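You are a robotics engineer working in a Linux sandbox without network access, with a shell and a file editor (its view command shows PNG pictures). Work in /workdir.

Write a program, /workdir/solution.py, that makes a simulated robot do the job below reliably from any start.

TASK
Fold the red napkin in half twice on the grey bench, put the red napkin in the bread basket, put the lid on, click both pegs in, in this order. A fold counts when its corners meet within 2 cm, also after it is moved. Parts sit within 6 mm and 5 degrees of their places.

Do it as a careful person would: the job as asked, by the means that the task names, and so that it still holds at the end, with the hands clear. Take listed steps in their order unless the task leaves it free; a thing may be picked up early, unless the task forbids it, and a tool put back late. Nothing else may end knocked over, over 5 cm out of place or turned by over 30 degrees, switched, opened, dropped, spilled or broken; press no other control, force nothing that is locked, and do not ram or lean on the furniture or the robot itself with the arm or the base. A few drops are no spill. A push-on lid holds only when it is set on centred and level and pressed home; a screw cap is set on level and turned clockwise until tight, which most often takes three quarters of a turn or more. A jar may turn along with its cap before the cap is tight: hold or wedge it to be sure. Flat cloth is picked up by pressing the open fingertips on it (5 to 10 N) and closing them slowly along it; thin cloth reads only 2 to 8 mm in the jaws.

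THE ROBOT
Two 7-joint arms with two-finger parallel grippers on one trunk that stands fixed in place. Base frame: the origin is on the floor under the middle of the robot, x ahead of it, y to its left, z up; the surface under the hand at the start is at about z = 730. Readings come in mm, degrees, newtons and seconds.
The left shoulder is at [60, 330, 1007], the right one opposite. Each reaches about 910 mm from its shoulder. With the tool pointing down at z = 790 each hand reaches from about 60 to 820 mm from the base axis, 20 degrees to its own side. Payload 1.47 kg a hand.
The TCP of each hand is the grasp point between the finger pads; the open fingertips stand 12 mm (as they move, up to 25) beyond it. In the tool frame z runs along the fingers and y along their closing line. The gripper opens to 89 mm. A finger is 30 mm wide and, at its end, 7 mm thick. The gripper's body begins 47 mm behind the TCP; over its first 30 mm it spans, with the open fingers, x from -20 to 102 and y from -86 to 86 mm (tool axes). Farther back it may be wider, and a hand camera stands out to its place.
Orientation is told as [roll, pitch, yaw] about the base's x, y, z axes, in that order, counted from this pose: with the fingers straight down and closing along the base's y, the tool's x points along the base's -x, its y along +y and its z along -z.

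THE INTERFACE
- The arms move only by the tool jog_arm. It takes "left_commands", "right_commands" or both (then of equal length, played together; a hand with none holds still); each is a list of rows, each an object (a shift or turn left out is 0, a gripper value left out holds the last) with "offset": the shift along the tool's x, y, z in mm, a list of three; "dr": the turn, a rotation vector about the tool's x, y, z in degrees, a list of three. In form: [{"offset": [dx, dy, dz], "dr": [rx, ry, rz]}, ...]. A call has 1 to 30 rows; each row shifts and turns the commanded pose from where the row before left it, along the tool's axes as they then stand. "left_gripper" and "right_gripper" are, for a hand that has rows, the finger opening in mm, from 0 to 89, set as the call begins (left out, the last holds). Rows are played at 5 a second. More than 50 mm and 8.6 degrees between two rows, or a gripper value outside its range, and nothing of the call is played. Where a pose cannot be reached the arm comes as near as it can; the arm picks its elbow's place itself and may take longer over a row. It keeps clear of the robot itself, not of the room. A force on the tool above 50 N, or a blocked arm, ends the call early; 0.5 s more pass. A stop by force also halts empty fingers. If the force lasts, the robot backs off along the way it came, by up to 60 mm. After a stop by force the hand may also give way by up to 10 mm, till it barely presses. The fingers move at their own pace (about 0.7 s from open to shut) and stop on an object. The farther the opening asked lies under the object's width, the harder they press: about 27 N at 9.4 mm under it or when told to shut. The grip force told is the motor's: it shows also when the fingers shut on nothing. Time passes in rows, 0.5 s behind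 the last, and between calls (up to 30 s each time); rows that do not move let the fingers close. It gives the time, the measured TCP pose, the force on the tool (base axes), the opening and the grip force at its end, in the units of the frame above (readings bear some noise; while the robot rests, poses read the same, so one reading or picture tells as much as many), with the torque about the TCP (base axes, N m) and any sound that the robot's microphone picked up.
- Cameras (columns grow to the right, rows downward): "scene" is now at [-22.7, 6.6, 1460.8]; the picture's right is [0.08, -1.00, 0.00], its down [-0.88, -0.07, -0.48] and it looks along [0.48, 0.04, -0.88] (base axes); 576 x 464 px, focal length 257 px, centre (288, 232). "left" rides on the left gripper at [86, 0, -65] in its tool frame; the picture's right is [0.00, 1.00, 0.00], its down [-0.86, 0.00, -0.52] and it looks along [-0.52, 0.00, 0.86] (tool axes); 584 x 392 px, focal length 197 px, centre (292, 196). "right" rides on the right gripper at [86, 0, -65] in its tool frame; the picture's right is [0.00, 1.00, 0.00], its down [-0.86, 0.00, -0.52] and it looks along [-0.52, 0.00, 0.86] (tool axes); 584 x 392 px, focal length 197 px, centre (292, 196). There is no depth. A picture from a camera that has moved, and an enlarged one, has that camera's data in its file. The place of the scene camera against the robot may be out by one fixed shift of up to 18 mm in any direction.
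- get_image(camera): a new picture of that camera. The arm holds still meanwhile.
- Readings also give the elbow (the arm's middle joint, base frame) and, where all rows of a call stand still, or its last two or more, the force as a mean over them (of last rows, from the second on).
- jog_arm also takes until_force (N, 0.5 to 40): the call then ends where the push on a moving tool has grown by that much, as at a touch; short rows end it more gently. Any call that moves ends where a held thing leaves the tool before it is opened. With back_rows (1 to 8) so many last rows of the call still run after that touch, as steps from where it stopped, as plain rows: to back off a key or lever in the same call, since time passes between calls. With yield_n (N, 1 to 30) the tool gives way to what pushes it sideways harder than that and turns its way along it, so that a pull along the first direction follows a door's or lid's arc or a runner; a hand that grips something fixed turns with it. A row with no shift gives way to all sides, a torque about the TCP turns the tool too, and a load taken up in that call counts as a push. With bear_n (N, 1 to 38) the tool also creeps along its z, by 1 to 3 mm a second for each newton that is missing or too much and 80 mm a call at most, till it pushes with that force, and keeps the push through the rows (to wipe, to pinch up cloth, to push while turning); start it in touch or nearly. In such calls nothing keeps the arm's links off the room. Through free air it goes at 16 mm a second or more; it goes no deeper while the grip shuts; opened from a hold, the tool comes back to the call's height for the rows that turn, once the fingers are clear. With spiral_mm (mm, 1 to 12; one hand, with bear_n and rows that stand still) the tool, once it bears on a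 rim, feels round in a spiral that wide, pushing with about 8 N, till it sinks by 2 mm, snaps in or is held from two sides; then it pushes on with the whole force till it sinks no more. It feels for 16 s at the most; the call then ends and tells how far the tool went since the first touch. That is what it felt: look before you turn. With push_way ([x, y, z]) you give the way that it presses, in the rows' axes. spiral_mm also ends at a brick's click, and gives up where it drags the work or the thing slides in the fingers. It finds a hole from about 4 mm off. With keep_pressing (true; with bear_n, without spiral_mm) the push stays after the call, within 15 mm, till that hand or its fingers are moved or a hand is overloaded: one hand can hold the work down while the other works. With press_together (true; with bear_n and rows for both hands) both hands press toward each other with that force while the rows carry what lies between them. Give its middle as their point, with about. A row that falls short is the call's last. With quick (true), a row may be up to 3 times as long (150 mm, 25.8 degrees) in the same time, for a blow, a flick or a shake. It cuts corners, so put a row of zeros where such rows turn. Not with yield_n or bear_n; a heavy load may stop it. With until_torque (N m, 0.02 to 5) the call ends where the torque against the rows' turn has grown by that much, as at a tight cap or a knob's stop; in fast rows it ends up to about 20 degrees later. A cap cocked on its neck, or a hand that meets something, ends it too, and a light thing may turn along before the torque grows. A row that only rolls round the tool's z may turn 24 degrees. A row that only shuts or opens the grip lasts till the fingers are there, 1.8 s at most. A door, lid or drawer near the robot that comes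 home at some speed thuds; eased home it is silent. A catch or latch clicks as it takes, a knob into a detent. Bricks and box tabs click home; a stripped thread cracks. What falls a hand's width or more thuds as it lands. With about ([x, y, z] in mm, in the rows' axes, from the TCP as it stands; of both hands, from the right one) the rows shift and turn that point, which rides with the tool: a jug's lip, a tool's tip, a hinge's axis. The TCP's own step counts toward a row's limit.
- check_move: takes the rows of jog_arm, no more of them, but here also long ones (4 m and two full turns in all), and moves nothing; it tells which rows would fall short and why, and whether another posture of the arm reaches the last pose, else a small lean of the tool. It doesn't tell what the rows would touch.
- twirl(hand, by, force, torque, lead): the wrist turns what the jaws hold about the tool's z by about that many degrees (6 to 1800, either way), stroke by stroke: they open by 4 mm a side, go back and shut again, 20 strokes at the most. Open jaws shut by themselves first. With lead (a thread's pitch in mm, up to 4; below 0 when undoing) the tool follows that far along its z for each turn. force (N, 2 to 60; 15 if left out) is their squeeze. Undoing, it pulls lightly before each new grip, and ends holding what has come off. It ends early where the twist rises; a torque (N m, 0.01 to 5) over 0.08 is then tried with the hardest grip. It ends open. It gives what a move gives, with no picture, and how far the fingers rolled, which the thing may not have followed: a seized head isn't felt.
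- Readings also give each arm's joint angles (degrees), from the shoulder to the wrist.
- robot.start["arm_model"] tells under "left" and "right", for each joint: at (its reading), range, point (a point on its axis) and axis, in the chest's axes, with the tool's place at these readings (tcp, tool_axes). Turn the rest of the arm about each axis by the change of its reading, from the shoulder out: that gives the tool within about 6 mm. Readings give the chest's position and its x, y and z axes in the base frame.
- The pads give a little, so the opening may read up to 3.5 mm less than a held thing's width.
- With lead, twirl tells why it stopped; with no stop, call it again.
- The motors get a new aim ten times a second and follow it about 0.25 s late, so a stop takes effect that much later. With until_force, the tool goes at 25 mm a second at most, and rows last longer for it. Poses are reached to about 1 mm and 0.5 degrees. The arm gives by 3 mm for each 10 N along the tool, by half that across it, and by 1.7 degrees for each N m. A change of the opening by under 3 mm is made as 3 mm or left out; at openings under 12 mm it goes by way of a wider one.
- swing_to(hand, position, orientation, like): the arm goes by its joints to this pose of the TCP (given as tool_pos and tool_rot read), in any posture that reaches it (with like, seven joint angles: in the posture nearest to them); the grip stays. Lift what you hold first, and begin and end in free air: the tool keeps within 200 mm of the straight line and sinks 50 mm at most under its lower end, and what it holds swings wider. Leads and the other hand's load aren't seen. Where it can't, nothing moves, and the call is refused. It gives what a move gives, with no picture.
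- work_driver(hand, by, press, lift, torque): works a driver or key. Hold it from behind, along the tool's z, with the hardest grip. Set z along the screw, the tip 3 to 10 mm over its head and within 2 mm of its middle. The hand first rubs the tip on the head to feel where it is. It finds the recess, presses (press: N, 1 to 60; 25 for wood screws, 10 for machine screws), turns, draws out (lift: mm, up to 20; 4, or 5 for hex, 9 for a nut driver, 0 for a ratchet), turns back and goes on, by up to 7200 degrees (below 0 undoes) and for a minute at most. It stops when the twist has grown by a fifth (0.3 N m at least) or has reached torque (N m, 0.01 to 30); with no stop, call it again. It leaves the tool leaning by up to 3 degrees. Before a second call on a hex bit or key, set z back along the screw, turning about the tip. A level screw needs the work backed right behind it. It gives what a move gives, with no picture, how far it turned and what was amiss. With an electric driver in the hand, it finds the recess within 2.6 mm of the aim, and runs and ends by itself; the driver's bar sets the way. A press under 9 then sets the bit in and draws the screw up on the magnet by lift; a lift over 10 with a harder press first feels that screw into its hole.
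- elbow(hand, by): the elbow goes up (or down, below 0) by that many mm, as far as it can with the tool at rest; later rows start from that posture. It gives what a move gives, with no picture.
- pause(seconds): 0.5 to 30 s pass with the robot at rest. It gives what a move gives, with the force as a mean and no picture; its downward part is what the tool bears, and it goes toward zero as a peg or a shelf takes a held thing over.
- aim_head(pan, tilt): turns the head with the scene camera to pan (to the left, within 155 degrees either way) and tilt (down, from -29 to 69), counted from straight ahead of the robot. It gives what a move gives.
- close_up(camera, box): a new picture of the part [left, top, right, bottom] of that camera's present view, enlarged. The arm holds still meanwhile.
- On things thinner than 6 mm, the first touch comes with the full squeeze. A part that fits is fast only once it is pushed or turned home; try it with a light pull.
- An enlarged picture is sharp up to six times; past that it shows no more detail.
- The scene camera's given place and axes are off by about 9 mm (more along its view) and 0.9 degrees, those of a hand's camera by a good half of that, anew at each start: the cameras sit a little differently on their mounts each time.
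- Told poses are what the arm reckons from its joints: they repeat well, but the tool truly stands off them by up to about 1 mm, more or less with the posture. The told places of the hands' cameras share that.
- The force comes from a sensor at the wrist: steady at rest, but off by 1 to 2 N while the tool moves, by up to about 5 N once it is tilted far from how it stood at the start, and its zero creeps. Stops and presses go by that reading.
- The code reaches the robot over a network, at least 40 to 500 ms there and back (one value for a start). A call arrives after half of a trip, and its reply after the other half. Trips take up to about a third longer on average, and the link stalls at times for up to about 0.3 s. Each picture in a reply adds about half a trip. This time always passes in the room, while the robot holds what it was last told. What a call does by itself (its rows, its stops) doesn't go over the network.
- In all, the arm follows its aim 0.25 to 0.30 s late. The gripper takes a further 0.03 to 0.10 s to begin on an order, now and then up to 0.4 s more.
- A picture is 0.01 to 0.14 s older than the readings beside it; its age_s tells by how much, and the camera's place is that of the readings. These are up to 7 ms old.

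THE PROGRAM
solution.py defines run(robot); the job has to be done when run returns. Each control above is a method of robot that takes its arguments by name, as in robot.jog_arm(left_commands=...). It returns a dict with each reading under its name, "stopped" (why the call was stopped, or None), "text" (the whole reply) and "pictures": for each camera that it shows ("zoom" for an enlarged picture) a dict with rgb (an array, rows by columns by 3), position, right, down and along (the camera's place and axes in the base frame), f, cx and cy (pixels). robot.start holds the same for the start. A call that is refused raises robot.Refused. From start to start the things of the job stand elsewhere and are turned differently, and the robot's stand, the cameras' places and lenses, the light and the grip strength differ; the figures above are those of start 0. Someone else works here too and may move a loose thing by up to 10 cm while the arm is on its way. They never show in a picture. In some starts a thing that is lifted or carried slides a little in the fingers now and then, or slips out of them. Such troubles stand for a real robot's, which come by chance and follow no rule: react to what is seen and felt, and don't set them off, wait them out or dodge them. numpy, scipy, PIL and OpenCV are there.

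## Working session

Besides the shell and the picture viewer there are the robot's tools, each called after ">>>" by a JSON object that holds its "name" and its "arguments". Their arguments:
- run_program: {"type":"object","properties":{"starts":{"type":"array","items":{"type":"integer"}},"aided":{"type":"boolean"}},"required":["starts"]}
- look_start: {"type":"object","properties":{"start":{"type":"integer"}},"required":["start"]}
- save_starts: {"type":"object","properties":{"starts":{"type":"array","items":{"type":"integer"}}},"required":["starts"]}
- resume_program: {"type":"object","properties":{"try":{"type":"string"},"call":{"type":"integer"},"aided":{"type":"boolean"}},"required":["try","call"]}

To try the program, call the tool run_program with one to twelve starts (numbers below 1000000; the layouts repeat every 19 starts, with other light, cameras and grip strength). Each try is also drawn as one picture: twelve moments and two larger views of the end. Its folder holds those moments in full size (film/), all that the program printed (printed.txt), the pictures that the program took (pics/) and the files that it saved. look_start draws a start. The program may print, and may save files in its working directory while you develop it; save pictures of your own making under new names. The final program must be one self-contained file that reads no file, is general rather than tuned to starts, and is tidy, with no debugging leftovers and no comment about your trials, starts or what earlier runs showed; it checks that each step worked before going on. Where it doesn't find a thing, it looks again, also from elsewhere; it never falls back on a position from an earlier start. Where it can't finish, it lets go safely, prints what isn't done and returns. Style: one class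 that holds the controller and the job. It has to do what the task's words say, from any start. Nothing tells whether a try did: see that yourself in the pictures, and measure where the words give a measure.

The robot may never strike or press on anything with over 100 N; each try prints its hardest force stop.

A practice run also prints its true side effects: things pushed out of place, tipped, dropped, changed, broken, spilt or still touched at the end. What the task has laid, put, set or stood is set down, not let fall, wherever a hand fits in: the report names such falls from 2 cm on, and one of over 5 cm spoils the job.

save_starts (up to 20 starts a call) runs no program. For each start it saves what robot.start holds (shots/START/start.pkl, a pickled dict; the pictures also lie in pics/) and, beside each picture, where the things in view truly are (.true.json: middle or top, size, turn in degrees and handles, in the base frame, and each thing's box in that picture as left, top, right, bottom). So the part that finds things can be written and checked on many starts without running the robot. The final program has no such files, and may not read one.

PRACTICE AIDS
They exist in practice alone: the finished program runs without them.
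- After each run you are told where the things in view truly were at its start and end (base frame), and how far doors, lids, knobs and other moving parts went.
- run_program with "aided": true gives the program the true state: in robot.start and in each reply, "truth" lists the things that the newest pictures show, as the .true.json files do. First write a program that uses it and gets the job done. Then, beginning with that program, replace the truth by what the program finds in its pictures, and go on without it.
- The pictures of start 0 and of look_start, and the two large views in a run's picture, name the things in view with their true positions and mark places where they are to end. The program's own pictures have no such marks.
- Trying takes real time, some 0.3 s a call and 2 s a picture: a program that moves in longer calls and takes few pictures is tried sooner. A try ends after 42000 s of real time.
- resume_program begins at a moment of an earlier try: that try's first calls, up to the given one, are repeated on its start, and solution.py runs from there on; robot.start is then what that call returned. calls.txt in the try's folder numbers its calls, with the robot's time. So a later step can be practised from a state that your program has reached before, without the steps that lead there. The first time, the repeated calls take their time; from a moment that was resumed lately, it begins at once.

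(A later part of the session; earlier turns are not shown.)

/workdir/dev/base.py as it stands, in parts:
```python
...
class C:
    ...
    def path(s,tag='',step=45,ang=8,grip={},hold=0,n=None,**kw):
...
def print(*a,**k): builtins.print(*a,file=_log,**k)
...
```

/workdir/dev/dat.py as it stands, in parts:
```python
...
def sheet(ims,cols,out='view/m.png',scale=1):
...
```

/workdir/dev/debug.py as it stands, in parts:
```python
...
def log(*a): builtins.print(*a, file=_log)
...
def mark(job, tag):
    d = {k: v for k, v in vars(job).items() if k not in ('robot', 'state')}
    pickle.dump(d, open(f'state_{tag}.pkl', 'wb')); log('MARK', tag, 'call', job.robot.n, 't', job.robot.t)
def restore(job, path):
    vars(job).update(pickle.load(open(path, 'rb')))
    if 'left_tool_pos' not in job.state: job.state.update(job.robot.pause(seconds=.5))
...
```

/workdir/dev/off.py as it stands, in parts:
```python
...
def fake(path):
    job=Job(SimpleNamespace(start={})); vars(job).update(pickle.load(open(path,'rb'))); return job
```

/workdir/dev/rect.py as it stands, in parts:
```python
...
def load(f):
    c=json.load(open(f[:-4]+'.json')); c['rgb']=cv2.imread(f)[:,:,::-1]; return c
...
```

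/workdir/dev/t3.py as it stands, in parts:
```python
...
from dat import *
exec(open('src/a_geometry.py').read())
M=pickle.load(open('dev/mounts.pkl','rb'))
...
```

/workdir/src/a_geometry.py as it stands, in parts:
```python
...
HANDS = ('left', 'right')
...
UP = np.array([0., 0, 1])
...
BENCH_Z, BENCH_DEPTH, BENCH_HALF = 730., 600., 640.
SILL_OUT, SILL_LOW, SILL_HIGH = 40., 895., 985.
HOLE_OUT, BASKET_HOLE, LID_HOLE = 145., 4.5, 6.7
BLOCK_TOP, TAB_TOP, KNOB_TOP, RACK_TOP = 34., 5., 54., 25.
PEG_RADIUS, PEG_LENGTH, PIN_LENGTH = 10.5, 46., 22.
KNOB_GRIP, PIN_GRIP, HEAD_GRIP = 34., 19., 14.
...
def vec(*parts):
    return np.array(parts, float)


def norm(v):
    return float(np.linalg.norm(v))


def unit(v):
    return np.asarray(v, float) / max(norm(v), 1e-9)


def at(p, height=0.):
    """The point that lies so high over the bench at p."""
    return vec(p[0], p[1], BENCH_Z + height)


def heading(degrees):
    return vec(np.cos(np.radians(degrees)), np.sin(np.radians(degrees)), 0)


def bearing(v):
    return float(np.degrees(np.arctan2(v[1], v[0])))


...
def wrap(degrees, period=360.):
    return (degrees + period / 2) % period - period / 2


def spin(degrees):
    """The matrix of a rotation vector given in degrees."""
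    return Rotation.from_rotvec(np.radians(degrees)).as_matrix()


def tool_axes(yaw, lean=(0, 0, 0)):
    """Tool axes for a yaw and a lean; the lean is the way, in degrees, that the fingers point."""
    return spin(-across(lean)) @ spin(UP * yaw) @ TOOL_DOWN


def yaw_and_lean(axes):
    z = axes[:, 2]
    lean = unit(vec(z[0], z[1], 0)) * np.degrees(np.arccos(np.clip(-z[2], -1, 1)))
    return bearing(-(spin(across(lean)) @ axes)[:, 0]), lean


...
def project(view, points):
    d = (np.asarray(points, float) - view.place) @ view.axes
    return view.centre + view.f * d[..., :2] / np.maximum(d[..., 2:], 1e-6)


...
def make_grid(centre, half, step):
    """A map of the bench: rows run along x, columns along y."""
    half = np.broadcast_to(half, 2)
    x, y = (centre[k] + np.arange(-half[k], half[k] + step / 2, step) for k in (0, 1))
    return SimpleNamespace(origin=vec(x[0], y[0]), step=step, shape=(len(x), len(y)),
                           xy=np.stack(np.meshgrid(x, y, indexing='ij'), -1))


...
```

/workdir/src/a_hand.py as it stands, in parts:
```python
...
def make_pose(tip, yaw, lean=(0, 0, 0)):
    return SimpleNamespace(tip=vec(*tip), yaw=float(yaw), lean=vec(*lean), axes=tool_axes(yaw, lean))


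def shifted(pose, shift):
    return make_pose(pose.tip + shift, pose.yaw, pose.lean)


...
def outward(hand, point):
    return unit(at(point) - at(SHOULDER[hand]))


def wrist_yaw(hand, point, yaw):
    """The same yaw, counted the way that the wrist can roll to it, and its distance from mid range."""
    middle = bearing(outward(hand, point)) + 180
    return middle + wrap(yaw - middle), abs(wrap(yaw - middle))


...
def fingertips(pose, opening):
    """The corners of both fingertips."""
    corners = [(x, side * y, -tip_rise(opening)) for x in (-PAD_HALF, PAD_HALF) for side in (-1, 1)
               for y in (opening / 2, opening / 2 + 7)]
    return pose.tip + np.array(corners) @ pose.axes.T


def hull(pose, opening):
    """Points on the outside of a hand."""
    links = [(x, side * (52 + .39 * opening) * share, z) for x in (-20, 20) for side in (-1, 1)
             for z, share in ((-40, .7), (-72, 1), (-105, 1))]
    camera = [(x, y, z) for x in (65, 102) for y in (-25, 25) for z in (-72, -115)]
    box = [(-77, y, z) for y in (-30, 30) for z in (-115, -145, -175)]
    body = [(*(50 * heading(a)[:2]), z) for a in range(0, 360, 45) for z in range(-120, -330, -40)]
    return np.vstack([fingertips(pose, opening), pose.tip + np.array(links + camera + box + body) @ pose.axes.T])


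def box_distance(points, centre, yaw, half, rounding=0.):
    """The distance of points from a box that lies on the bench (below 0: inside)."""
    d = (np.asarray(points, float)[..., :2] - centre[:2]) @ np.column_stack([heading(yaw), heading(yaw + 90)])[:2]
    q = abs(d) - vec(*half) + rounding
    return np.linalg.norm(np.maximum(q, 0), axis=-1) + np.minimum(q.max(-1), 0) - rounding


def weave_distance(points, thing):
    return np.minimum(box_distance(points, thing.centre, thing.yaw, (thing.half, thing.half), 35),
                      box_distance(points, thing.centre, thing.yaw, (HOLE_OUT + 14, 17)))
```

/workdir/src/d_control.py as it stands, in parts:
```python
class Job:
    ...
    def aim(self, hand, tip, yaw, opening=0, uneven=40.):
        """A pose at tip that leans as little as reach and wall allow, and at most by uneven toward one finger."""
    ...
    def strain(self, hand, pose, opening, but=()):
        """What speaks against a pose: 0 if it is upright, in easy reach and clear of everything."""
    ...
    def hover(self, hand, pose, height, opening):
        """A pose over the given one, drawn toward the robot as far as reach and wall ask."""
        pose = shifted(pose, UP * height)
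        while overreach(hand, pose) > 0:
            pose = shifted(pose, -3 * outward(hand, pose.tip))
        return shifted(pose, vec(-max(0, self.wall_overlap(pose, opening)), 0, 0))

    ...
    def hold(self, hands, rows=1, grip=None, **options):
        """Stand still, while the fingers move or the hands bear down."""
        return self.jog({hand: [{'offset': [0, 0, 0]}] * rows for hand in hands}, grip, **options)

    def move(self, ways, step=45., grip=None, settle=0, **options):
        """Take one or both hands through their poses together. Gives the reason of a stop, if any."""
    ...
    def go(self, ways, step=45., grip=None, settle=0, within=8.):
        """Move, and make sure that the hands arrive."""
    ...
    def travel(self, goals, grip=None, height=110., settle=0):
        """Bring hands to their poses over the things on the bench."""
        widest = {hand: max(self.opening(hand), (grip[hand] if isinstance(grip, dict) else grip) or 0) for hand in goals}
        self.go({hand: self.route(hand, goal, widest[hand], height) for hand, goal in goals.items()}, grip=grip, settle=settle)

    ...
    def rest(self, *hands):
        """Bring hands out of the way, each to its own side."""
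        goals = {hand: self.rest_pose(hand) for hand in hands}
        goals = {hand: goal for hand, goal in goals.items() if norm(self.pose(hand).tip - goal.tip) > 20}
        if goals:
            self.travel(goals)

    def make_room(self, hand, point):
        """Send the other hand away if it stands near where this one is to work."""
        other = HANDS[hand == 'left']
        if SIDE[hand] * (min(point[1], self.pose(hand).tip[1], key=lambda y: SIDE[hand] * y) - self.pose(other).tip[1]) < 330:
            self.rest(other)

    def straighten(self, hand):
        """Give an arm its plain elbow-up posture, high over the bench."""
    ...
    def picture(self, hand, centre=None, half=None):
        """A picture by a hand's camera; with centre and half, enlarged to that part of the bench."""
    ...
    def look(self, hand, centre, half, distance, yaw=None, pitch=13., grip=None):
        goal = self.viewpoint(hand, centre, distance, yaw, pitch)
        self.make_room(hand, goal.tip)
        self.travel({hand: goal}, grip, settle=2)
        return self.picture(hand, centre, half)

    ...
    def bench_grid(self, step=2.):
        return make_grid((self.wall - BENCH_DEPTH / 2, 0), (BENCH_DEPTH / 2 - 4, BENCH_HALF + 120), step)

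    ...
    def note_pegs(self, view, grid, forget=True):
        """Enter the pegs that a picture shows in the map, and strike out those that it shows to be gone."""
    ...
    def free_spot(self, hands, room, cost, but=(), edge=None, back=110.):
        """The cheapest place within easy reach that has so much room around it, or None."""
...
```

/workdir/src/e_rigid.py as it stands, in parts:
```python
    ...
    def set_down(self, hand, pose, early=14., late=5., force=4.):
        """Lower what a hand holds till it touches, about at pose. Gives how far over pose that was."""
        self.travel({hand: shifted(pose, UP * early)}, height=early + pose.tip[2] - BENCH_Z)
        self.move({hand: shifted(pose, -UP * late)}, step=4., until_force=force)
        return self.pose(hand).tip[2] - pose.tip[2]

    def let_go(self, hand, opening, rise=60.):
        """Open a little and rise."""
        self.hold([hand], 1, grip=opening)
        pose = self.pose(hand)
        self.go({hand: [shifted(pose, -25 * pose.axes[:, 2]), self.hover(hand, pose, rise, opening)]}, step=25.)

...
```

```bash
cd /workdir; cat src/e_rigid.py; cat dev/debug.py; cat dev/r2.py; cat build.sh
```

```text
    # ------------------------------------------------------------ the lid

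    def set_down(self, hand, pose, early=14., late=5., force=4.):
        """Lower what a hand holds till it touches, about at pose. Gives how far over pose that was."""
        self.travel({hand: shifted(pose, UP * early)}, height=early + pose.tip[2] - BENCH_Z)
        self.move({hand: shifted(pose, -UP * late)}, step=4., until_force=force)
        return self.pose(hand).tip[2] - pose.tip[2]

    def let_go(self, hand, opening, rise=60.):
        """Open a little and rise."""
        self.hold([hand], 1, grip=opening)
        pose = self.pose(hand)
        self.go({hand: [shifted(pose, -25 * pose.axes[:, 2]), self.hover(hand, pose, rise, opening)]}, step=25.)

    def carry_lid(self, hand, centre, yaw, level=0.):
        """Take the lid by its knob and set it down at centre, with its holes along yaw, so high over the bench."""
        lid = self.lid
        self.locate(hand, lid)
        options = [(wrist_yaw(hand, lid.centre, lid.yaw + 90 + a), wrist_yaw(hand, centre, yaw + 90 + b))
                   for a in (0, 180) for b in (0, 180)]
        (pick_yaw, _), (put_yaw, _) = min(options, key=lambda o: max(o[0][1], o[1][1], 110) + .3 * abs(o[0][0] - o[1][0]))
        pick = self.aim(hand, at(lid.centre, KNOB_GRIP), pick_yaw, 50)
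        self.travel({hand: shifted(pick, UP * 75)}, grip=50, settle=1)
        pair = find_hole_pair(self.picture(hand), lid.centre, TAB_TOP, LID_HOLE)
        if not pair or norm(pair.centre - lid.centre) > 8:
            raise RuntimeError('the lid is no longer where it was')
        pick = shifted(pick, pair.centre - lid.centre)
        self.go({hand: shifted(pick, UP * 22)})
        if self.move({hand: pick}, step=6., until_force=8):
            raise RuntimeError('the fingers landed on the knob')
        self.hold([hand], 1, grip=0)
        if not 12 < self.opening(hand) < 36:
            raise RuntimeError('the knob was missed')
        held = self.pose(hand)
        put = make_pose(at(centre, held.tip[2] - BENCH_Z + level), put_yaw, spin(UP * (put_yaw - pick_yaw)) @ held.lean)
        self.make_room(hand, centre)
        high = KNOB_GRIP + 75
        self.go({hand: shifted(held, UP * 75)}, step=20.)
        self.go({hand: make_pose(at(centre, high), put.yaw, put.lean)}, step=30.)
        if self.opening(hand) < 12:
            raise RuntimeError('the lid slipped out')
        lid.centre, lid.yaw = at(centre), yaw
        early = self.set_down(hand, put, early=26.)
        self.let_go(hand, 50)
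        return early

    # ------------------------------------------------------------ the pegs

    def examine(self, peg):
        """Look at a peg from close above. Gives the peg as it lies now, or None."""
        centre = peg.centre
        for _ in range(3):
            view = self.look('left', centre, 60, 200, pitch=0., grip=40)
            found = self.note_pegs(view, make_grid(centre, 60, .5))
            if not found:
                found = self.note_pegs(self.look('left', centre, 190, 380), make_grid(centre, 190, 1.2))
            elif min(norm(peg.centre - centre) for peg in found) < 30:
                return min(found, key=lambda peg: norm(peg.centre - centre))
            if not found:
                return None
            centre = min((peg.centre for peg in found), key=lambda place: norm(place - centre))
        return None

    def peg_grips(self, peg, by_pin=False):
        """Ways for the left hand to take a lying peg as (cost, pose, opening), best first."""
        way = bearing(peg.way)
        kinds = [(PIN_GRIP, way + 180, 26, 0)] if by_pin else [
            (offset, way + turn + flip + askew, opening + abs(askew) / 4, cost + abs(askew) / 2)
            for offset, turn, opening, cost in ((-11, 0, 38, 0), (PIN_GRIP, 0, 26, 6), (0, 90, 62, 8))
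            for flip in (0, 180) for askew in (0, -12, 12, -24, 24)]
        grips = []
        for offset, yaw, opening, cost in kinds:
            pose = self.aim('left', at(peg.centre + offset * peg.way, 5), yaw, opening, uneven=9.)
            sink = min(fingertips(pose, width)[:, 2].min() for width in (opening, 46 * (offset == 0))) - BENCH_Z - 1.5
            pose = shifted(pose, .2 * heading(yaw) * (pose.lean @ heading(yaw)) * (offset <= 0) - UP * sink)
            cost += self.strain('left', pose, opening, [peg]) + .03 * wrist_yaw('left', pose.tip, yaw)[1]
            grips.append((cost, pose, opening))
        return sorted(grips, key=lambda grip: grip[0])

    def take_peg(self, peg, pose, opening):
        """Close the left hand on a lying peg and lift it. Gives the pose at which it was taken."""
        self.travel({'left': shifted(pose, -pose.axes[:, 2] * 26)}, grip=opening, height=80.)
        if self.move({'left': pose}, step=6., until_force=8) and self.pose('left').tip[2] > pose.tip[2] + 4:
            raise RuntimeError('the fingers landed on something beside the peg')
        self.hold(['left'], 1, grip=0)
        held = self.pose('left')
        self.go({'left': self.hover('left', held, 45, opening)}, step=20.)
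        if self.opening('left') < 4:
            raise RuntimeError('the peg was missed')
        self.pegs = [other for other in self.pegs if other is not peg]
        return held

    def move_peg(self, peg, spot):
        """Lay a peg at spot, with its head toward the robot's middle."""
        _, pose, opening = self.peg_grips(peg)[0]
        held = self.take_peg(peg, pose, opening)
        turns = [wrap(way - bearing(peg.way)) + lap for way in (0, 45, -45, 90) for lap in (-360, 0, 360)]
        middle = bearing(outward('left', spot)) + 180
        turn = next((turn for turn in turns if abs(held.yaw + turn - middle) < 140), middle - held.yaw)
        rotation = spin(UP * turn)
        put = make_pose(at(spot, PEG_RADIUS) + rotation @ (held.tip - peg.centre), held.yaw + turn, rotation @ held.lean)
        self.make_room('left', spot)
        self.travel({'left': shifted(put, UP * 14)}, height=90.)
        if self.opening('left') < 4:
            raise RuntimeError('the peg slipped out')
        self.set_down('left', put, late=1.5, force=3.)
        self.let_go('left', opening)
        self.pegs.append(SimpleNamespace(centre=at(spot, PEG_RADIUS), way=rotation @ peg.way, whole=True))

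    def hand_over(self, insert, seat):
        """Pass the peg, held by its pin, to the right hand, so that it hangs upright at the pose insert."""
        head_way, place = unit((0, -1, 1)), vec(430, -20, 930)
        give = make_pose(place, 270, (0, -45, 0))
        top = place - give.axes[:, 2] * (PEG_RADIUS - 1.5) + head_way * (PIN_GRIP + PEG_LENGTH / 2)
        frame = tool_axes(180, (0, 45, 0)) @ tool_axes(insert.yaw).T
        take = make_pose(top + frame @ (insert.tip - seat), *yaw_and_lean(frame @ insert.axes))
        take.yaw = wrist_yaw('right', take.tip, take.yaw)[0]
        self.travel({'left': give, 'right': shifted(take, head_way * 60)}, grip={'left': 0, 'right': 40})
        if self.opening('left') < 4:
            raise RuntimeError('the peg slipped out')
        self.go({'left': give, 'right': shifted(take, head_way * 22)}, settle=1)
        if self.move({'right': take}, step=6., until_force=6):
            raise RuntimeError('the right hand met the peg end on')
        self.hold(['right'], 1, grip=0)
        if not 14 < self.opening('right') < 25:
            raise RuntimeError('the right hand missed the peg')
        self.hold(['left'], 1, grip=40)
        self.go({'left': shifted(give, -give.axes[:, 2] * 60)}, step=20., settle=1)


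import os, builtins, time, pickle, traceback, glob
_log = open('log.txt', 'a', buffering=1)
np.set_printoptions(suppress=True, linewidth=200, precision=1)
def log(*a): builtins.print(*a, file=_log)
class Proxy:
    def __init__(s, robot): s.r = robot; s.start = robot.start; s.Refused = robot.Refused; s.n = 0; s.t = 0; s.truth = robot.start.get('truth'); s.job = None
    def __getattr__(s, name):
        f = getattr(s.r, name)
        def call(**kw):
            import sys
            fr = sys._getframe(1); names = []
            while fr and len(names) < 7:
                if fr.f_code.co_name not in ('jog', 'move', 'go', 'run', 'attempt', '<module>', '<dictcomp>', '<listcomp>', '<lambda>') and fr.f_code.co_filename.endswith('solution.py'): names.append(fr.f_code.co_name)
                fr = fr.f_back
            t = time.time(); o = f(**kw); s.n += 1; s.t = o.get('time_s', s.t)
            if o.get('truth'): s.truth = o['truth']
            txt = f"#{s.n} {s.t:.1f} r{time.time()-t:.1f} {'/'.join(names[::-1][-4:])} {name[:4]} " + ' '.join(f'{k}={v if not isinstance(v, list) or "commands" not in k else len(v)}'.replace('_commands', '').replace('_gripper', 'G') for k, v in kw.items())
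            for h in HANDS:
                if h + '_commands' in kw or kw.get('hand') == h:
                    R = Rotation.from_euler('xyz', o[h + '_tool_rot'], degrees=True).as_matrix() @ TOOL_DOWN; y, l = yaw_and_lean(R)
                    txt += f"\n      {h[0]} {np.array(o[h+'_tool_pos'])+TIP*R[:,2]} y{y:.0f} l{l[:2].round()} F{o[h+'_ft_force']} o{o[h+'_opening']}/{o[h+'_finger_force']:.0f} J{np.round(o[h+'_joint angles']).astype(int).tolist()}"
            if name not in ('close_up', 'get_image'):
                for l in o['text'].split('\n'):
                    if l and not l.startswith(('time_s', 'left_', 'right_', 'chest', 'head', 'left joints allow', 'right joints allow')): txt += '\n      > ' + l[:260]
            log(txt)
            return o
        return call
def mark(job, tag):
    d = {k: v for k, v in vars(job).items() if k not in ('robot', 'state')}
    pickle.dump(d, open(f'state_{tag}.pkl', 'wb')); log('MARK', tag, 'call', job.robot.n, 't', job.robot.t)
def restore(job, path):
    vars(job).update(pickle.load(open(path, 'rb')))
    if 'left_tool_pos' not in job.state: job.state.update(job.robot.pause(seconds=.5))
def start_no(): return int(os.getcwd().split('start')[-1].split('_')[0])
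def truth(job, name):
    return [t for t in job.robot.truth or [] if t['name'] == name and 'centre' in t]
def run(robot):
    job = Job(Proxy(robot))
    try: main(job)
    except Exception as e:
        log(traceback.format_exc()); builtins.print('ERR', str(e)[:80])
def main(job):
    restore(job, '../028_start26/state_d.pkl')
    for h in HANDS: job.straighten(h)
    out = []
    def snap(tag, *a):
        out.append((tag, job.picture('left', *a), job.pose('right'), job.opening('right'))); pickle.dump(out, open('shape.pkl', 'wb'))
    job.go({'left': make_pose((480, 300, 980), 270, (0, -55, 0)), 'right': make_pose((480, -60, 900), 180)}, grip={'left': 89, 'right': 30}, settle=2)
    snap('side', vec(480, -60, 1050), 230)
    job.go({'right': make_pose((480, -60, 900), 90)}, settle=2)
    snap('back', vec(480, -60, 1050), 230)
    job.rest('right')
    job.go({'left': make_pose((560, 200, 950), 330, (45, -25, 0))}, settle=2)
    snap('sill1')
    job.go({'left': make_pose((600, 200, 1150), 300)}, settle=2)
    snap('sill2')
    job.pegs = job.pegs[::-1]
    peg = job.examine(job.pegs[0]); log(peg)
    cost, pose, op = job.peg_grips(peg, True)[0]; log('cost', cost)
    if cost > 12:
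        job.move_peg(peg, job.free_spot(['left'], 70, lambda xy: np.hypot(xy[:, 0] - 450, xy[:, 1] - 100), [peg]))
        peg = job.examine(job.pegs[-1]); log(peg)
        cost, pose, op = job.peg_grips(peg, True)[0]; log('cost', cost)
    job.take_peg(peg, pose, op); mark(job, 'e')
    hole = job.basket.holes[0]; out = unit(at(hole) - job.basket.centre)
    yaw = min((bearing(out), bearing(-out)), key=lambda y: wrist_yaw('right', hole, y)[1])
    seat = at(hole, BLOCK_TOP + TAB_TOP + 24)
    insert = job.aim('right', seat - UP * HEAD_GRIP + out * 3, yaw, 30)
    job.hand_over(insert, seat)
    job.picture('left', job.pose('right').tip, 50); job.picture('right', job.pose('right').tip, 50)
    mark(job, 'f')
    job.rest('left')
    job.travel({'right': shifted(insert, UP * 32)}, height=140, settle=1)
    job.picture('right', hole, 50); mark(job, 'g')
    job.move({'right': shifted(insert, -UP * 3)}, step=4, until_force=6)
    job.picture('right', hole, 50)
    job.hold(['right'], 3, bear_n=15, spiral_mm=4)
    job.picture('right', hole, 50)
    job.hold(['right'], 8, bear_n=36)
    job.picture('right', hole, 50)
    job.let_go('right', 36)
    job.look('right', hole, 40, 200, pitch=0.)
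    job.rest('right')
#!/bin/sh
cd /workdir; cat src/*.py dev/debug.py "$@" > solution.py; python3 -c "import ast;ast.parse(open('solution.py').read())"
```

```bash
cd /workdir; ls runs/029_start26 runs/029_start26/pics; cat dev/lib.py dev/dat.py dev/off.py; cat runs/029_start26/printed.txt | head -20
```

```text
runs/029_start26:
calls.txt
film
film.png
log.txt
pics
printed.txt
shape.pkl
solution.py

runs/029_start26/pics:
080_zoom.json
080_zoom.png
088_zoom.json
088_zoom.png
090_zoom.json
090_zoom.png
094_left.json
094_left.png
096_left.json
096_left.png
099_zoom.json
099_zoom.png
import sys,pickle,json,glob,time; sys.path.insert(0,'/workdir/dev')
from dat import *
for _f in sorted(glob.glob('/workdir/src/[a-c]_*.py')): exec(open(_f).read())
show=lambda im:np.ascontiguousarray(np.clip(im[::-1,::-1],0,255).astype(np.uint8))
np.set_printoptions(suppress=True,linewidth=200)
import pickle,cv2,numpy as np
def loadrun(d):
    L=pickle.load(open(d+'/data.pkl','rb'))
    for e in L:
        e['pic']['rgb']=cv2.imdecode(e['pic']['rgb'],1)[:,:,::-1].copy()
        for k in('position','right','down','along'): e['pic'][k]=np.array(e['pic'][k],float)
    return L
def sheet(ims,cols,out='view/m.png',scale=1):
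    ims=[cv2.resize(i,None,fx=scale,fy=scale,interpolation=cv2.INTER_AREA if scale<1 else cv2.INTER_CUBIC) for i in ims]
    h=max(i.shape[0] for i in ims);w=max(i.shape[1] for i in ims);r=(len(ims)+cols-1)//cols
    W=np.zeros((h*r,w*cols,3),np.uint8)
    for k,i in enumerate(ims):
        if i.ndim==2: i=np.dstack([i]*3)
        W[k//cols*h:k//cols*h+i.shape[0],k%cols*w:k%cols*w+i.shape[1]]=i
    cv2.imwrite(out,W[:,:,::-1])
from lib import *
for _f in [1]: exec(''.join(open(f).read() for f in sorted(glob.glob('/workdir/src/[d-y]_*.py'))))
def fake(path):
    job=Job(SimpleNamespace(start={})); vars(job).update(pickle.load(open(path,'rb'))); return job
ERR the peg slipped out
```

```bash
cd /workdir; cat > dev/t8.py <<'E'
from lib import *
L=pickle.load(open('runs/029_start26/shape.pkl','rb'))
ims=[]
for tag,v,p,op in L:
    im=v.rgb.copy(); s=2; im=cv2.resize(im,None,fx=s,fy=s,interpolation=cv2.INTER_CUBIC)
    if tag in('side','back'):
        for q in project(v,hull(p,op)): cv2.circle(im,tuple(int(a) for a in q*s),3,(0,255,0),-1)
    ims.append(im); print(tag,v.rgb.shape,v.f,v.place,p.tip,p.yaw)
sheet(ims,2,scale=.75)
E
cd dev; python3 - <<'E'
import os; os.chdir('/workdir'); import sys; sys.path.insert(0,'dev'); exec(open('dev/t8.py').read())
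E
```

```text
side (392, 584, 3) 529.1 [480.31988685 414.35511193 960.28439151] [480.54348057 -59.84378525 899.90007615] 179.7999127334931
back (392, 584, 3) 531.5 [480.41665696 414.25542264 960.38250882] [480.4 -60.1 899.9] 90.30000000000001
sill1 (392, 584, 3) 196.6 [460.00951707 256.41119097 936.41431689] [ 398.71288615 -440.31258207 1009.30030462] 89.90034906655927
sill2 (392, 584, 3) 196.6 [ 559.20243576  272.20580991 1232.1937387 ] [ 398.71288615 -440.21258207 1009.30030462] 89.9003490665593
```

View /workdir/view/m.png

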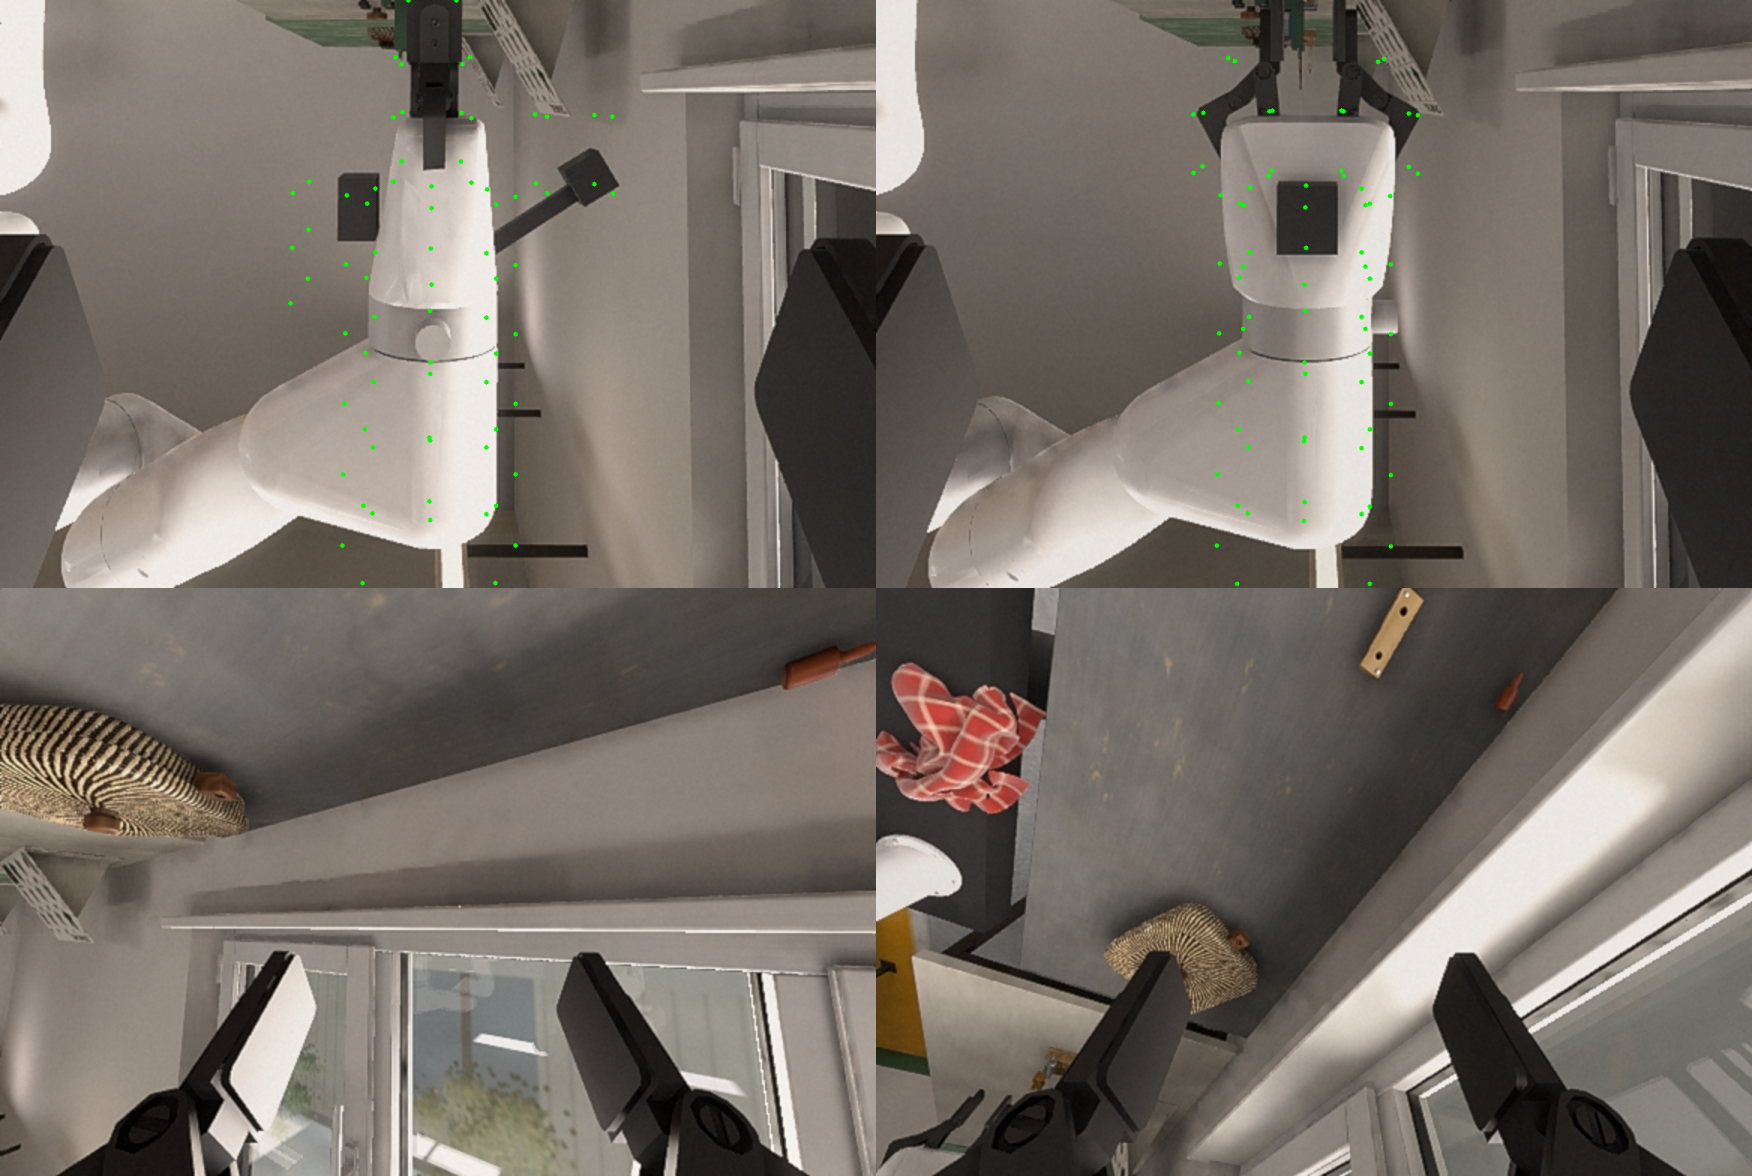

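```bash
cd /workdir; cat > dev/t8.py <<'E'
from lib import *
L=pickle.load(open('runs/029_start26/shape.pkl','rb'))
st=pickle.load(open('runs/028_start26/state_d.pkl','rb')); print('wall',st['wall'])
def ray(k,u,v):
    w=L[k][1]; d=w.axes@np.r_[(vec(u,v)/1.5-w.centre)/w.f,1]; return w.place[[0,2]],d[[0,2]]
def meet(a,b):
    t=np.linalg.solve(np.c_[a[1],-b[1]],b[0]-a[0]); return a[0]+t[0]*a[1]
# top front edge
print(meet(ray(2,860,930-588),ray(3,1700-876,722-588)))
print(meet(ray(2,860,905-588),ray(3,1700-876,705-588)))
print(meet(ray(2,860,891-588),ray(3,1700-876,690-588)))
print('wall line',meet(ray(2,780,688-588),ray(3,1600-876,608-588)))
sheet([cv2.resize(L[3][1].rgb[:200,380:],None,fx=4,fy=4,interpolation=cv2.INTER_CUBIC),cv2.resize(L[2][1].rgb[100:300,380:],None,fx=4,fy=4,interpolation=cv2.INTER_CUBIC)],2)
E
python3 - <<'E'
import os; os.chdir('/workdir'); import sys; sys.path.insert(0,'dev'); exec(open('dev/t8.py').read())
E
```

```text
wall 823.0
[847.46577632 950.07583293]
[854.13258198 929.29708406]
[852.91647737 917.4873925 ]
wall line [818.07019847 736.67887488]
```

View /workdir/view/m.png

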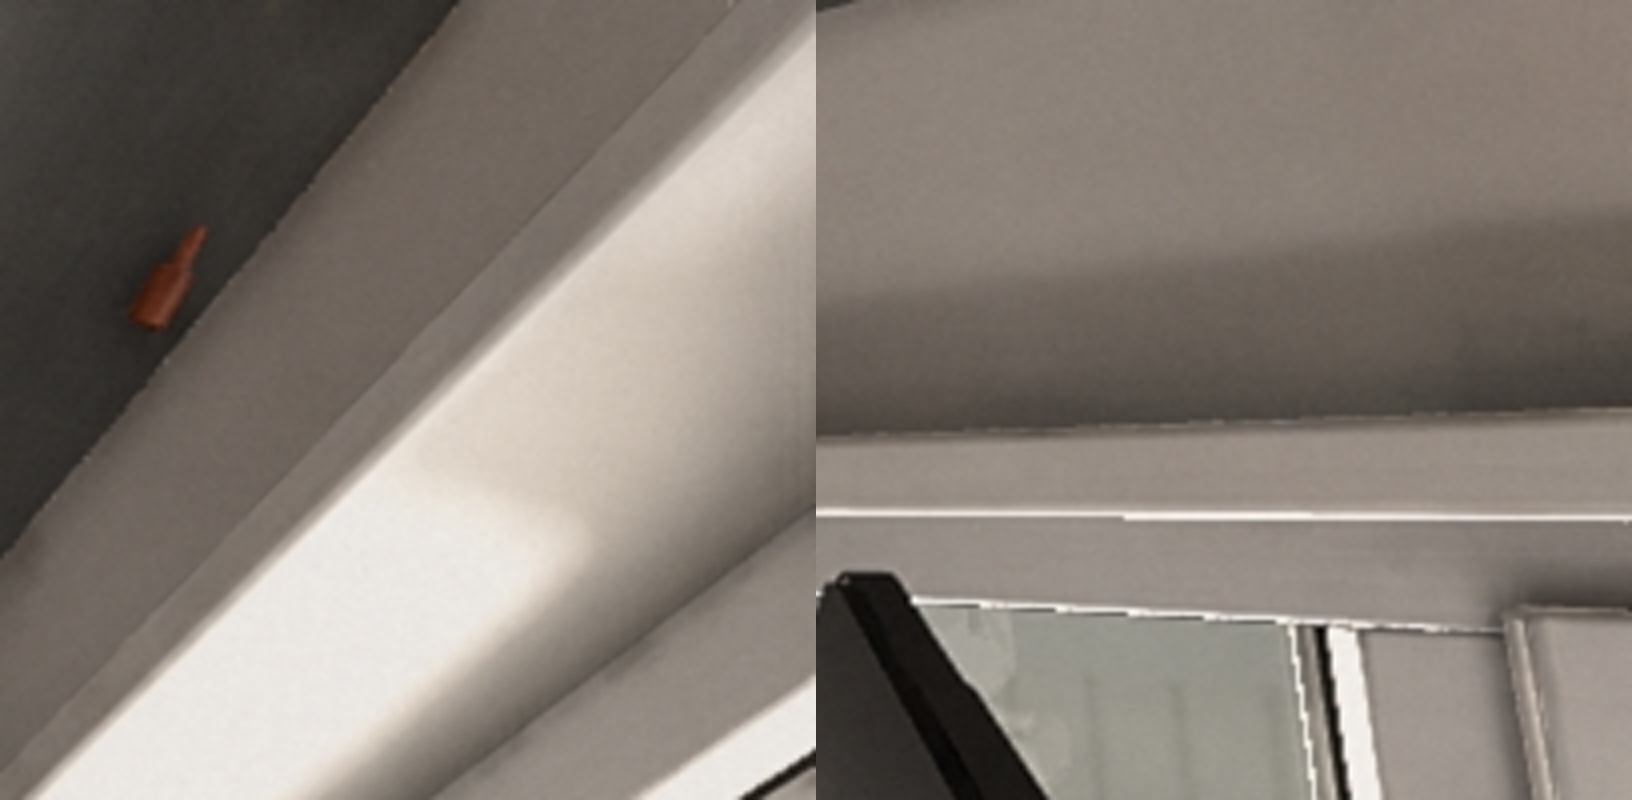

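```bash
cd /workdir; python3 - <<'E'
import sys; sys.path.insert(0,'dev')
from lib import *
L=pickle.load(open('runs/029_start26/shape.pkl','rb'))
def ray(k,u,v):
    w=L[k][1]; d=w.axes@np.r_[(vec(u,v)-w.centre)/w.f,1]; return w.place[[0,2]],d[[0,2]]
def meet(a,b):
    t=np.linalg.solve(np.c_[a[1],-b[1]],b[0]-a[0]); return a[0]+t[0]*a[1]
print(meet(ray(3,552.5,11.2),ray(2,576,202)),meet(ray(3,555,32.5),ray(2,576,229)))
E
cat sl.sh lay.py | head -60
```

```text
[791.23376803 920.5586306 ] [792.05795755 949.15794859]
#!/bin/bash
cut -c1-130 $1/log.txt | sed 's/ J \[.*//; s/\] \[[^]]*\] F/] F/; s/ real [0-9.]*//' | tr -s ' ' | paste -s -d' ' | sed 's/ \(\[[0-9.]*\] [a-z]\)/\n\1/g'
import json,numpy as np,cv2
W=np.full((5*240,4*400,3),255,np.uint8)
for s in range(19):
    T=json.load(open(f'shots/{s}/pics/000_scene.true.json'))['things']
    ox,oy=(s%4)*400,(s//4)*240
    f=lambda p:(int(ox+200-p[1]/4),int(oy+262-p[0]/4))
    def rect(c,sz,yaw,col):
        a=np.radians(yaw);u=np.array([np.cos(a),np.sin(a)]);v=np.array([-u[1],u[0]])
        P=[np.array(c[:2])+u*sz[0]/2*i+v*sz[1]/2*j for i,j in((1,1),(1,-1),(-1,-1),(-1,1))]
        cv2.polylines(W,[np.array([f(p) for p in P])],True,col,1,cv2.LINE_AA)
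    line=''
    for t in T:
        n=t['name']
        if n=='grey bench': rect(t['top'],t['size'],t['yaw'],(120,120,120)); b=np.array(t['top'][:2]); cv2.circle(W,f(b+[100,230]),8,(0,150,200),1)
    line=f'{s:2d} bench {b}'
    for t in T:
        n=t['name']
        if n=='red napkin': cv2.polylines(W,[np.array([f(p) for p in t['corners']])],True,(0,0,255),1); line+=f" nap {np.array(t['centre'][:2])-b}"
        elif 'centre' in t:
            rect(t['centre'],t['size'],t['yaw'],(0,120,0) if 'lid'==n[-3:] else (255,0,0) if 'peg' in n else (0,0,0)); line+=f" {n[-3:]} {(np.array(t['centre'][:2])-b).astype(int)} {t['yaw']:.0f}"
    for y in(330,-330): cv2.circle(W,f((60,y)),3,(0,0,0),-1)
    cv2.putText(W,str(s),(ox+5,oy+15),0,.5,(0,0,0)); print(line)
cv2.imwrite('view/lay.png',W)
```

```bash
cd /workdir; python3 - <<'E'
import re
p='src/a_hand.py'; s=open(p).read()
a=s.index('def hull'); b=s.index('def box_distance')
s=s[:a]+'''def hull(pose, opening):
    """Points on the outside of a hand; the first eight are the fingertips."""
    links = [(x, side * (52 + .39 * opening) * share, z) for x in (-12, 12) for side in (-1, 1)
             for z, share in ((-45, .66), (-70, 1))]
    palm = [(x, y, z) for x in (-24, 34) for y in (-50, 50) for z in range(-72, -180, -25)]
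    camera = [(x, y, z) for x, z in ((85, -88), (111, -110), (98, -126)) for y in (-16, 16)]
    box = [(-56, y, z) for y in (-19, 19) for z in (-105, -126, -147)]
    wrist = [(*((56 if z == -190 else 40) * heading(a)[:2]), z) for a in range(0, 360, 45) for z in range(-190, -330, -22)]
    return np.vstack([fingertips(pose, opening), pose.tip + np.array(links + palm + camera + box + wrist) @ pose.axes.T])


'''+s[b:]
open(p,'w').write(s)
p='src/a_geometry.py'; s=open(p).read()
s=s.replace('SILL_OUT, SILL_LOW, SILL_HIGH = 40., 895., 985.','SILL_OUT, SILL_LOW, SILL_HIGH = 32., 905., 965.')
open(p,'w').write(s)
p='src/e_rigid.py'; s=open(p).read()
a=s.index('    # ------------------------------------------------------------ the pegs')
s=s[:a]+'''    # ------------------------------------------------------------ the pegs

    def examine(self, hand, peg):
        """Look at a peg from close above. Gives the peg as it lies now."""
        centre = peg.centre
        for _ in range(3):
            found = self.note_pegs(self.look(hand, centre, 60, 200, pitch=0., grip=40), make_grid(centre, 60, .5))
            if found and min(norm(peg.centre - centre) for peg in found) < 30:
                return min(found, key=lambda peg: norm(peg.centre - centre))
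            found = found or self.note_pegs(self.look(hand, centre, 190, 380), make_grid(centre, 190, 1.2))
            if not found:
                break
            centre = min((peg.centre for peg in found), key=lambda place: norm(place - centre))
        raise RuntimeError('a peg is no longer where it was')

    def peg_grips(self, hand, peg, by_pin=False):
        """Ways to take a lying peg as (cost, pose, opening), best first."""
        way = bearing(peg.way)
        kinds = [(PIN_GRIP, way + 180, 26, 0)] if by_pin else [
            (offset, way + turn + flip + askew, opening + abs(askew) / 4, cost + abs(askew) / 2)
            for offset, turn, opening, cost in ((-11, 0, 38, 0), (PIN_GRIP, 0, 26, 6), (0, 90, 62, 8))
            for flip in (0, 180) for askew in (0, -12, 12, -24, 24)]
        grips = []
        for offset, yaw, opening, cost in kinds:
            pose = self.aim(hand, at(peg.centre + offset * peg.way, 5), yaw, opening, uneven=9.)
            sink = min(fingertips(pose, width)[:, 2].min() for width in (opening, 46 * (offset == 0))) - BENCH_Z - 1.5
            pose = shifted(pose, .2 * heading(yaw) * (pose.lean @ heading(yaw)) * (offset <= 0) - UP * sink)
            cost += self.strain(hand, pose, opening, [peg]) + .03 * wrist_yaw(hand, pose.tip, yaw)[1]
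            grips.append((cost, pose, opening))
        return sorted(grips, key=lambda grip: grip[0])

    def take_peg(self, hand, peg, pose, opening):
        """Close a hand on a lying peg and lift it. Gives the pose at which it was taken."""
        self.make_room(hand, pose.tip)
        self.travel({hand: shifted(pose, -pose.axes[:, 2] * 26)}, grip=opening, height=80.)
        if self.move({hand: pose}, step=6., until_force=8) and self.pose(hand).tip[2] > pose.tip[2] + 4:
            raise RuntimeError('the fingers landed on something beside the peg')
        self.hold([hand], 1, grip=0)
        held = self.pose(hand)
        self.go({hand: self.hover(hand, held, 35, opening)}, step=20.)
        if self.opening(hand) < 4:
            raise RuntimeError('the peg was missed')
        self.pegs = [other for other in self.pegs if other is not peg]
        return held

    def move_peg(self, hand, peg, spot):
        """Lay a peg at spot, with its pin away from the robot if the wrist can roll so."""
        _, pose, opening = self.peg_grips(hand, peg)[0]
        held = self.take_peg(hand, peg, pose, opening)
        turns = [wrap(way - bearing(peg.way)) + lap for way in (0, 45, -45, 90) for lap in (-360, 0, 360)]
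        middle = bearing(outward(hand, spot)) + 180
        turn = next((turn for turn in turns if abs(held.yaw + turn - middle) < 140), middle - held.yaw)
        rotation = spin(UP * turn)
        put = make_pose(at(spot, PEG_RADIUS) + rotation @ (held.tip - peg.centre), held.yaw + turn, rotation @ held.lean)
        self.make_room(hand, spot)
        self.travel({hand: shifted(put, UP * 14)}, height=self.headroom(held.tip, spot))
        if self.opening(hand) < 4:
            raise RuntimeError('the peg slipped out')
        self.set_down(hand, put, late=1.5, force=3.)
        self.let_go(hand, opening)
        self.pegs.append(SimpleNamespace(centre=at(spot, PEG_RADIUS), way=rotation @ peg.way, whole=True))
        return self.pegs[-1]

    def headroom(self, start, end):
        """How high fingertips have to pass between two places."""
        points = np.linspace(start, end, 30)
        return 105. if min(weave_distance(points, thing).min() for thing in (self.lid, self.basket)) < 70 else 45.

    def fetch_peg(self):
        """Take a loose peg by its pin with the left hand."""
        if not self.pegs:
            raise RuntimeError('no loose peg is seen')
        peg = min(self.pegs, key=lambda peg: self.peg_grips('left', peg, by_pin=True)[0][0])
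        for _ in range(3):
            hand = 'left' if peg.centre[1] > -100 else 'right'
            peg = self.examine(hand, peg)
            cost, pose, opening = self.peg_grips('left', peg, by_pin=True)[0]
            if hand == 'left' and peg.whole and cost < 12:
                return self.take_peg(hand, peg, pose, opening)
            near = (peg.centre[:2] + 2 * vec(self.wall - 320, 130)) / 3
            spot = self.free_spot({hand, 'left'}, 70, lambda xy: np.linalg.norm(xy - near, axis=1), [peg], edge=130, back=200)
            peg = self.move_peg(hand, peg, spot)
        raise RuntimeError('the peg does not lie so that its pin can be taken')

    def hand_over(self, insert, seat):
        """Pass the peg, held by its pin, to the right hand, so that it hangs upright at the pose insert."""
        head_way = unit((0, -1, 1))
        place = vec(min(self.wall - 300, 540), max(self.basket.centre[1] + 380, 40), BENCH_Z + 75)
        give = make_pose(place, 270, (0, -45, 0))
        top = place - give.axes[:, 2] * (PEG_RADIUS - 1.5) + head_way * (PIN_GRIP + PEG_LENGTH / 2)
        frame = tool_axes(180, (0, 45, 0)) @ tool_axes(insert.yaw).T
        take = make_pose(top + frame @ (insert.tip - seat), *yaw_and_lean(frame @ insert.axes))
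        take.yaw = wrist_yaw('right', take.tip, take.yaw)[0]
        self.travel({'left': give, 'right': shifted(take, head_way * 60)}, grip={'left': 0, 'right': 40}, height=75.)
        if self.opening('left') < 4:
            raise RuntimeError('the peg slipped out')
        self.go({'left': give, 'right': shifted(take, head_way * 22)}, settle=1)
        if self.move({'right': take}, step=6., until_force=6):
            raise RuntimeError('the right hand met the peg end on')
        self.hold(['right'], 1, grip=0)
        if not 14 < self.opening('right') < 25:
            raise RuntimeError('the right hand missed the peg')
        self.hold(['left'], 1, grip=40)
        self.go({'left': shifted(give, -give.axes[:, 2] * 60)}, step=20., settle=1)
'''
open(p,'w').write(s)
E
cat > dev/r3.py <<'E'
def main(job):
    restore(job, '../028_start26/state_d.pkl')
    for h in HANDS: job.straighten(h)
    job.pegs = job.pegs[:1] if 0 else job.pegs
    log(job.pegs)
    for k in range(3):
        try:
            job.fetch_peg(); mark(job, 'e')
            hole = job.basket.holes[0]; out = unit(at(hole) - job.basket.centre)
            yaw = min((bearing(out), bearing(-out)), key=lambda y: wrist_yaw('right', hole, y)[1])
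            seat = at(hole, BLOCK_TOP + TAB_TOP + 24)
            insert = job.aim('right', seat - UP * HEAD_GRIP + out * 3, yaw, 30)
            job.hand_over(insert, seat)
            break
        except RuntimeError as e:
            log('RETRY', e); job.rest(*HANDS); job.pegs = []
            for y in (400, 100): job.note_pegs(job.look('left', at((560, y)), 400, 480), job.bench_grid(), False)
    job.picture('left', job.pose('right').tip, 50); job.picture('right', job.pose('right').tip, 50)
    mark(job, 'f')
    job.rest('left')
    job.travel({'right': shifted(insert, UP * 32)}, height=140, settle=1)
    job.picture('right', hole, 50); mark(job, 'g')
    job.move({'right': shifted(insert, -UP * 3)}, step=4, until_force=6)
    job.picture('right', hole, 50)
    job.hold(['right'], 3, bear_n=15, spiral_mm=4)
    job.picture('right', hole, 50)
    job.hold(['right'], 8, bear_n=36)
    job.picture('right', hole, 50)
    job.let_go('right', 36)
    job.look('right', hole, 40, 200, pitch=0.)
    job.rest('right')
E
./build.sh dev/r3.py; python3 - <<'E'
import sys; sys.path.insert(0,'/workdir/dev')
from off import *
job=fake('/workdir/runs/028_start26/state_d.pkl')
print(job.pegs, job.basket, job.rack)
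for peg in job.pegs:
    for c,p,o in job.peg_grips('left',peg)[:3]+job.peg_grips('left',peg,True): print(round(c),p.tip.round(),round(p.yaw),p.lean.round(),o)
E
```

```text
[namespace(centre=array([791.7956291 , 420.89647921, 740.5       ]), way=array([-0.25755862,  0.96626268,  0.        ]), whole=np.True_), namespace(centre=array([606.5789623 , 454.92742972, 740.5       ]), way=array([-0.37134264, -0.9284959 ,  0.        ]), whole=np.True_)] namespace(centre=array([ 571.21808916, -300.466055  ,  730.        ]), yaw=-121.37615598800795, whole=True, half=123.0, level=34.0, hole=4.5, holes=[array([ 495.89430223, -423.98178367,  764.        ]), array([ 646.54187609, -176.95032633,  764.        ])]) namespace(centre=array([603., 386., 730.]), yaw=90.0)
34 [787. 439. 741.] 129 [ 24. -15.   0.] 32.0
35 [787. 439. 741.] 309 [ 23. -14.   0.] 32.0
49 [796. 420. 737.] 351 [20.  1.  0.] 68.0
111 [787. 439. 738.] 285 [ 12. -12.   0.] 26
2 [611. 465. 732.] 248 [0. 0. 0.] 38.0
4 [611. 465. 732.] 68 [0. 0. 0.] 38.0
7 [611. 465. 732.] 236 [0. 0. 0.] 41.0
121 [600. 437. 732.] 68 [0. 0. 0.] 26
```

>>> {"name": "resume_program", "arguments": {"try": "028_start26", "call": 62, "aided": true}}

```text
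start 26: the program ran to its end; ended at 237 s after 56 calls; force stops 0; side effects: bread napkin is still touched; picture: runs/030_start26/film.png
truly, at the start (base frame, mm): red napkin middle [433.0, 115.0, 750.0], its own corners [[538.0, 172.0, 735.0], [468.0, 65.0, 731.0], [461.0, 59.0, 758.0], [303.0, 229.0, 731.0]], 31% lying open; grey bench top [525.0, 140.0, 730.0], turned -90.0 degrees; bread basket top [569.0, -302.0, 734.0], turned -31.0 degrees; bread basket middle [569.0, -302.0, 757.0], turned -31.0 degrees; woven basket lid middle [417.0, 485.0, 757.0], turned 6.0 degrees; red lid peg middle [606.0, 457.0, 740.0], turned 66.0 degrees; red lid peg middle [790.0, 425.0, 740.0], turned -79.0 degrees
truly, at the end (base frame, mm): red napkin middle [127.0, -56.0, 756.0], its own corners [[114.0, -67.0, 741.0], [187.0, 32.0, 666.0], [206.0, -73.0, 720.0], [76.0, -83.0, 745.0]], 23% lying open; grey bench top [525.0, 140.0, 730.0], turned -90.0 degrees; bread basket middle [567.0, -304.0, 757.0], turned -33.0 degrees; woven basket lid middle [566.0, -304.0, 792.0], turned -33.0 degrees; red lid peg middle [487.0, -425.0, 777.0], turned 125.0 degrees; red lid peg middle [797.0, 423.0, 740.0], turned 21.0 degrees
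```

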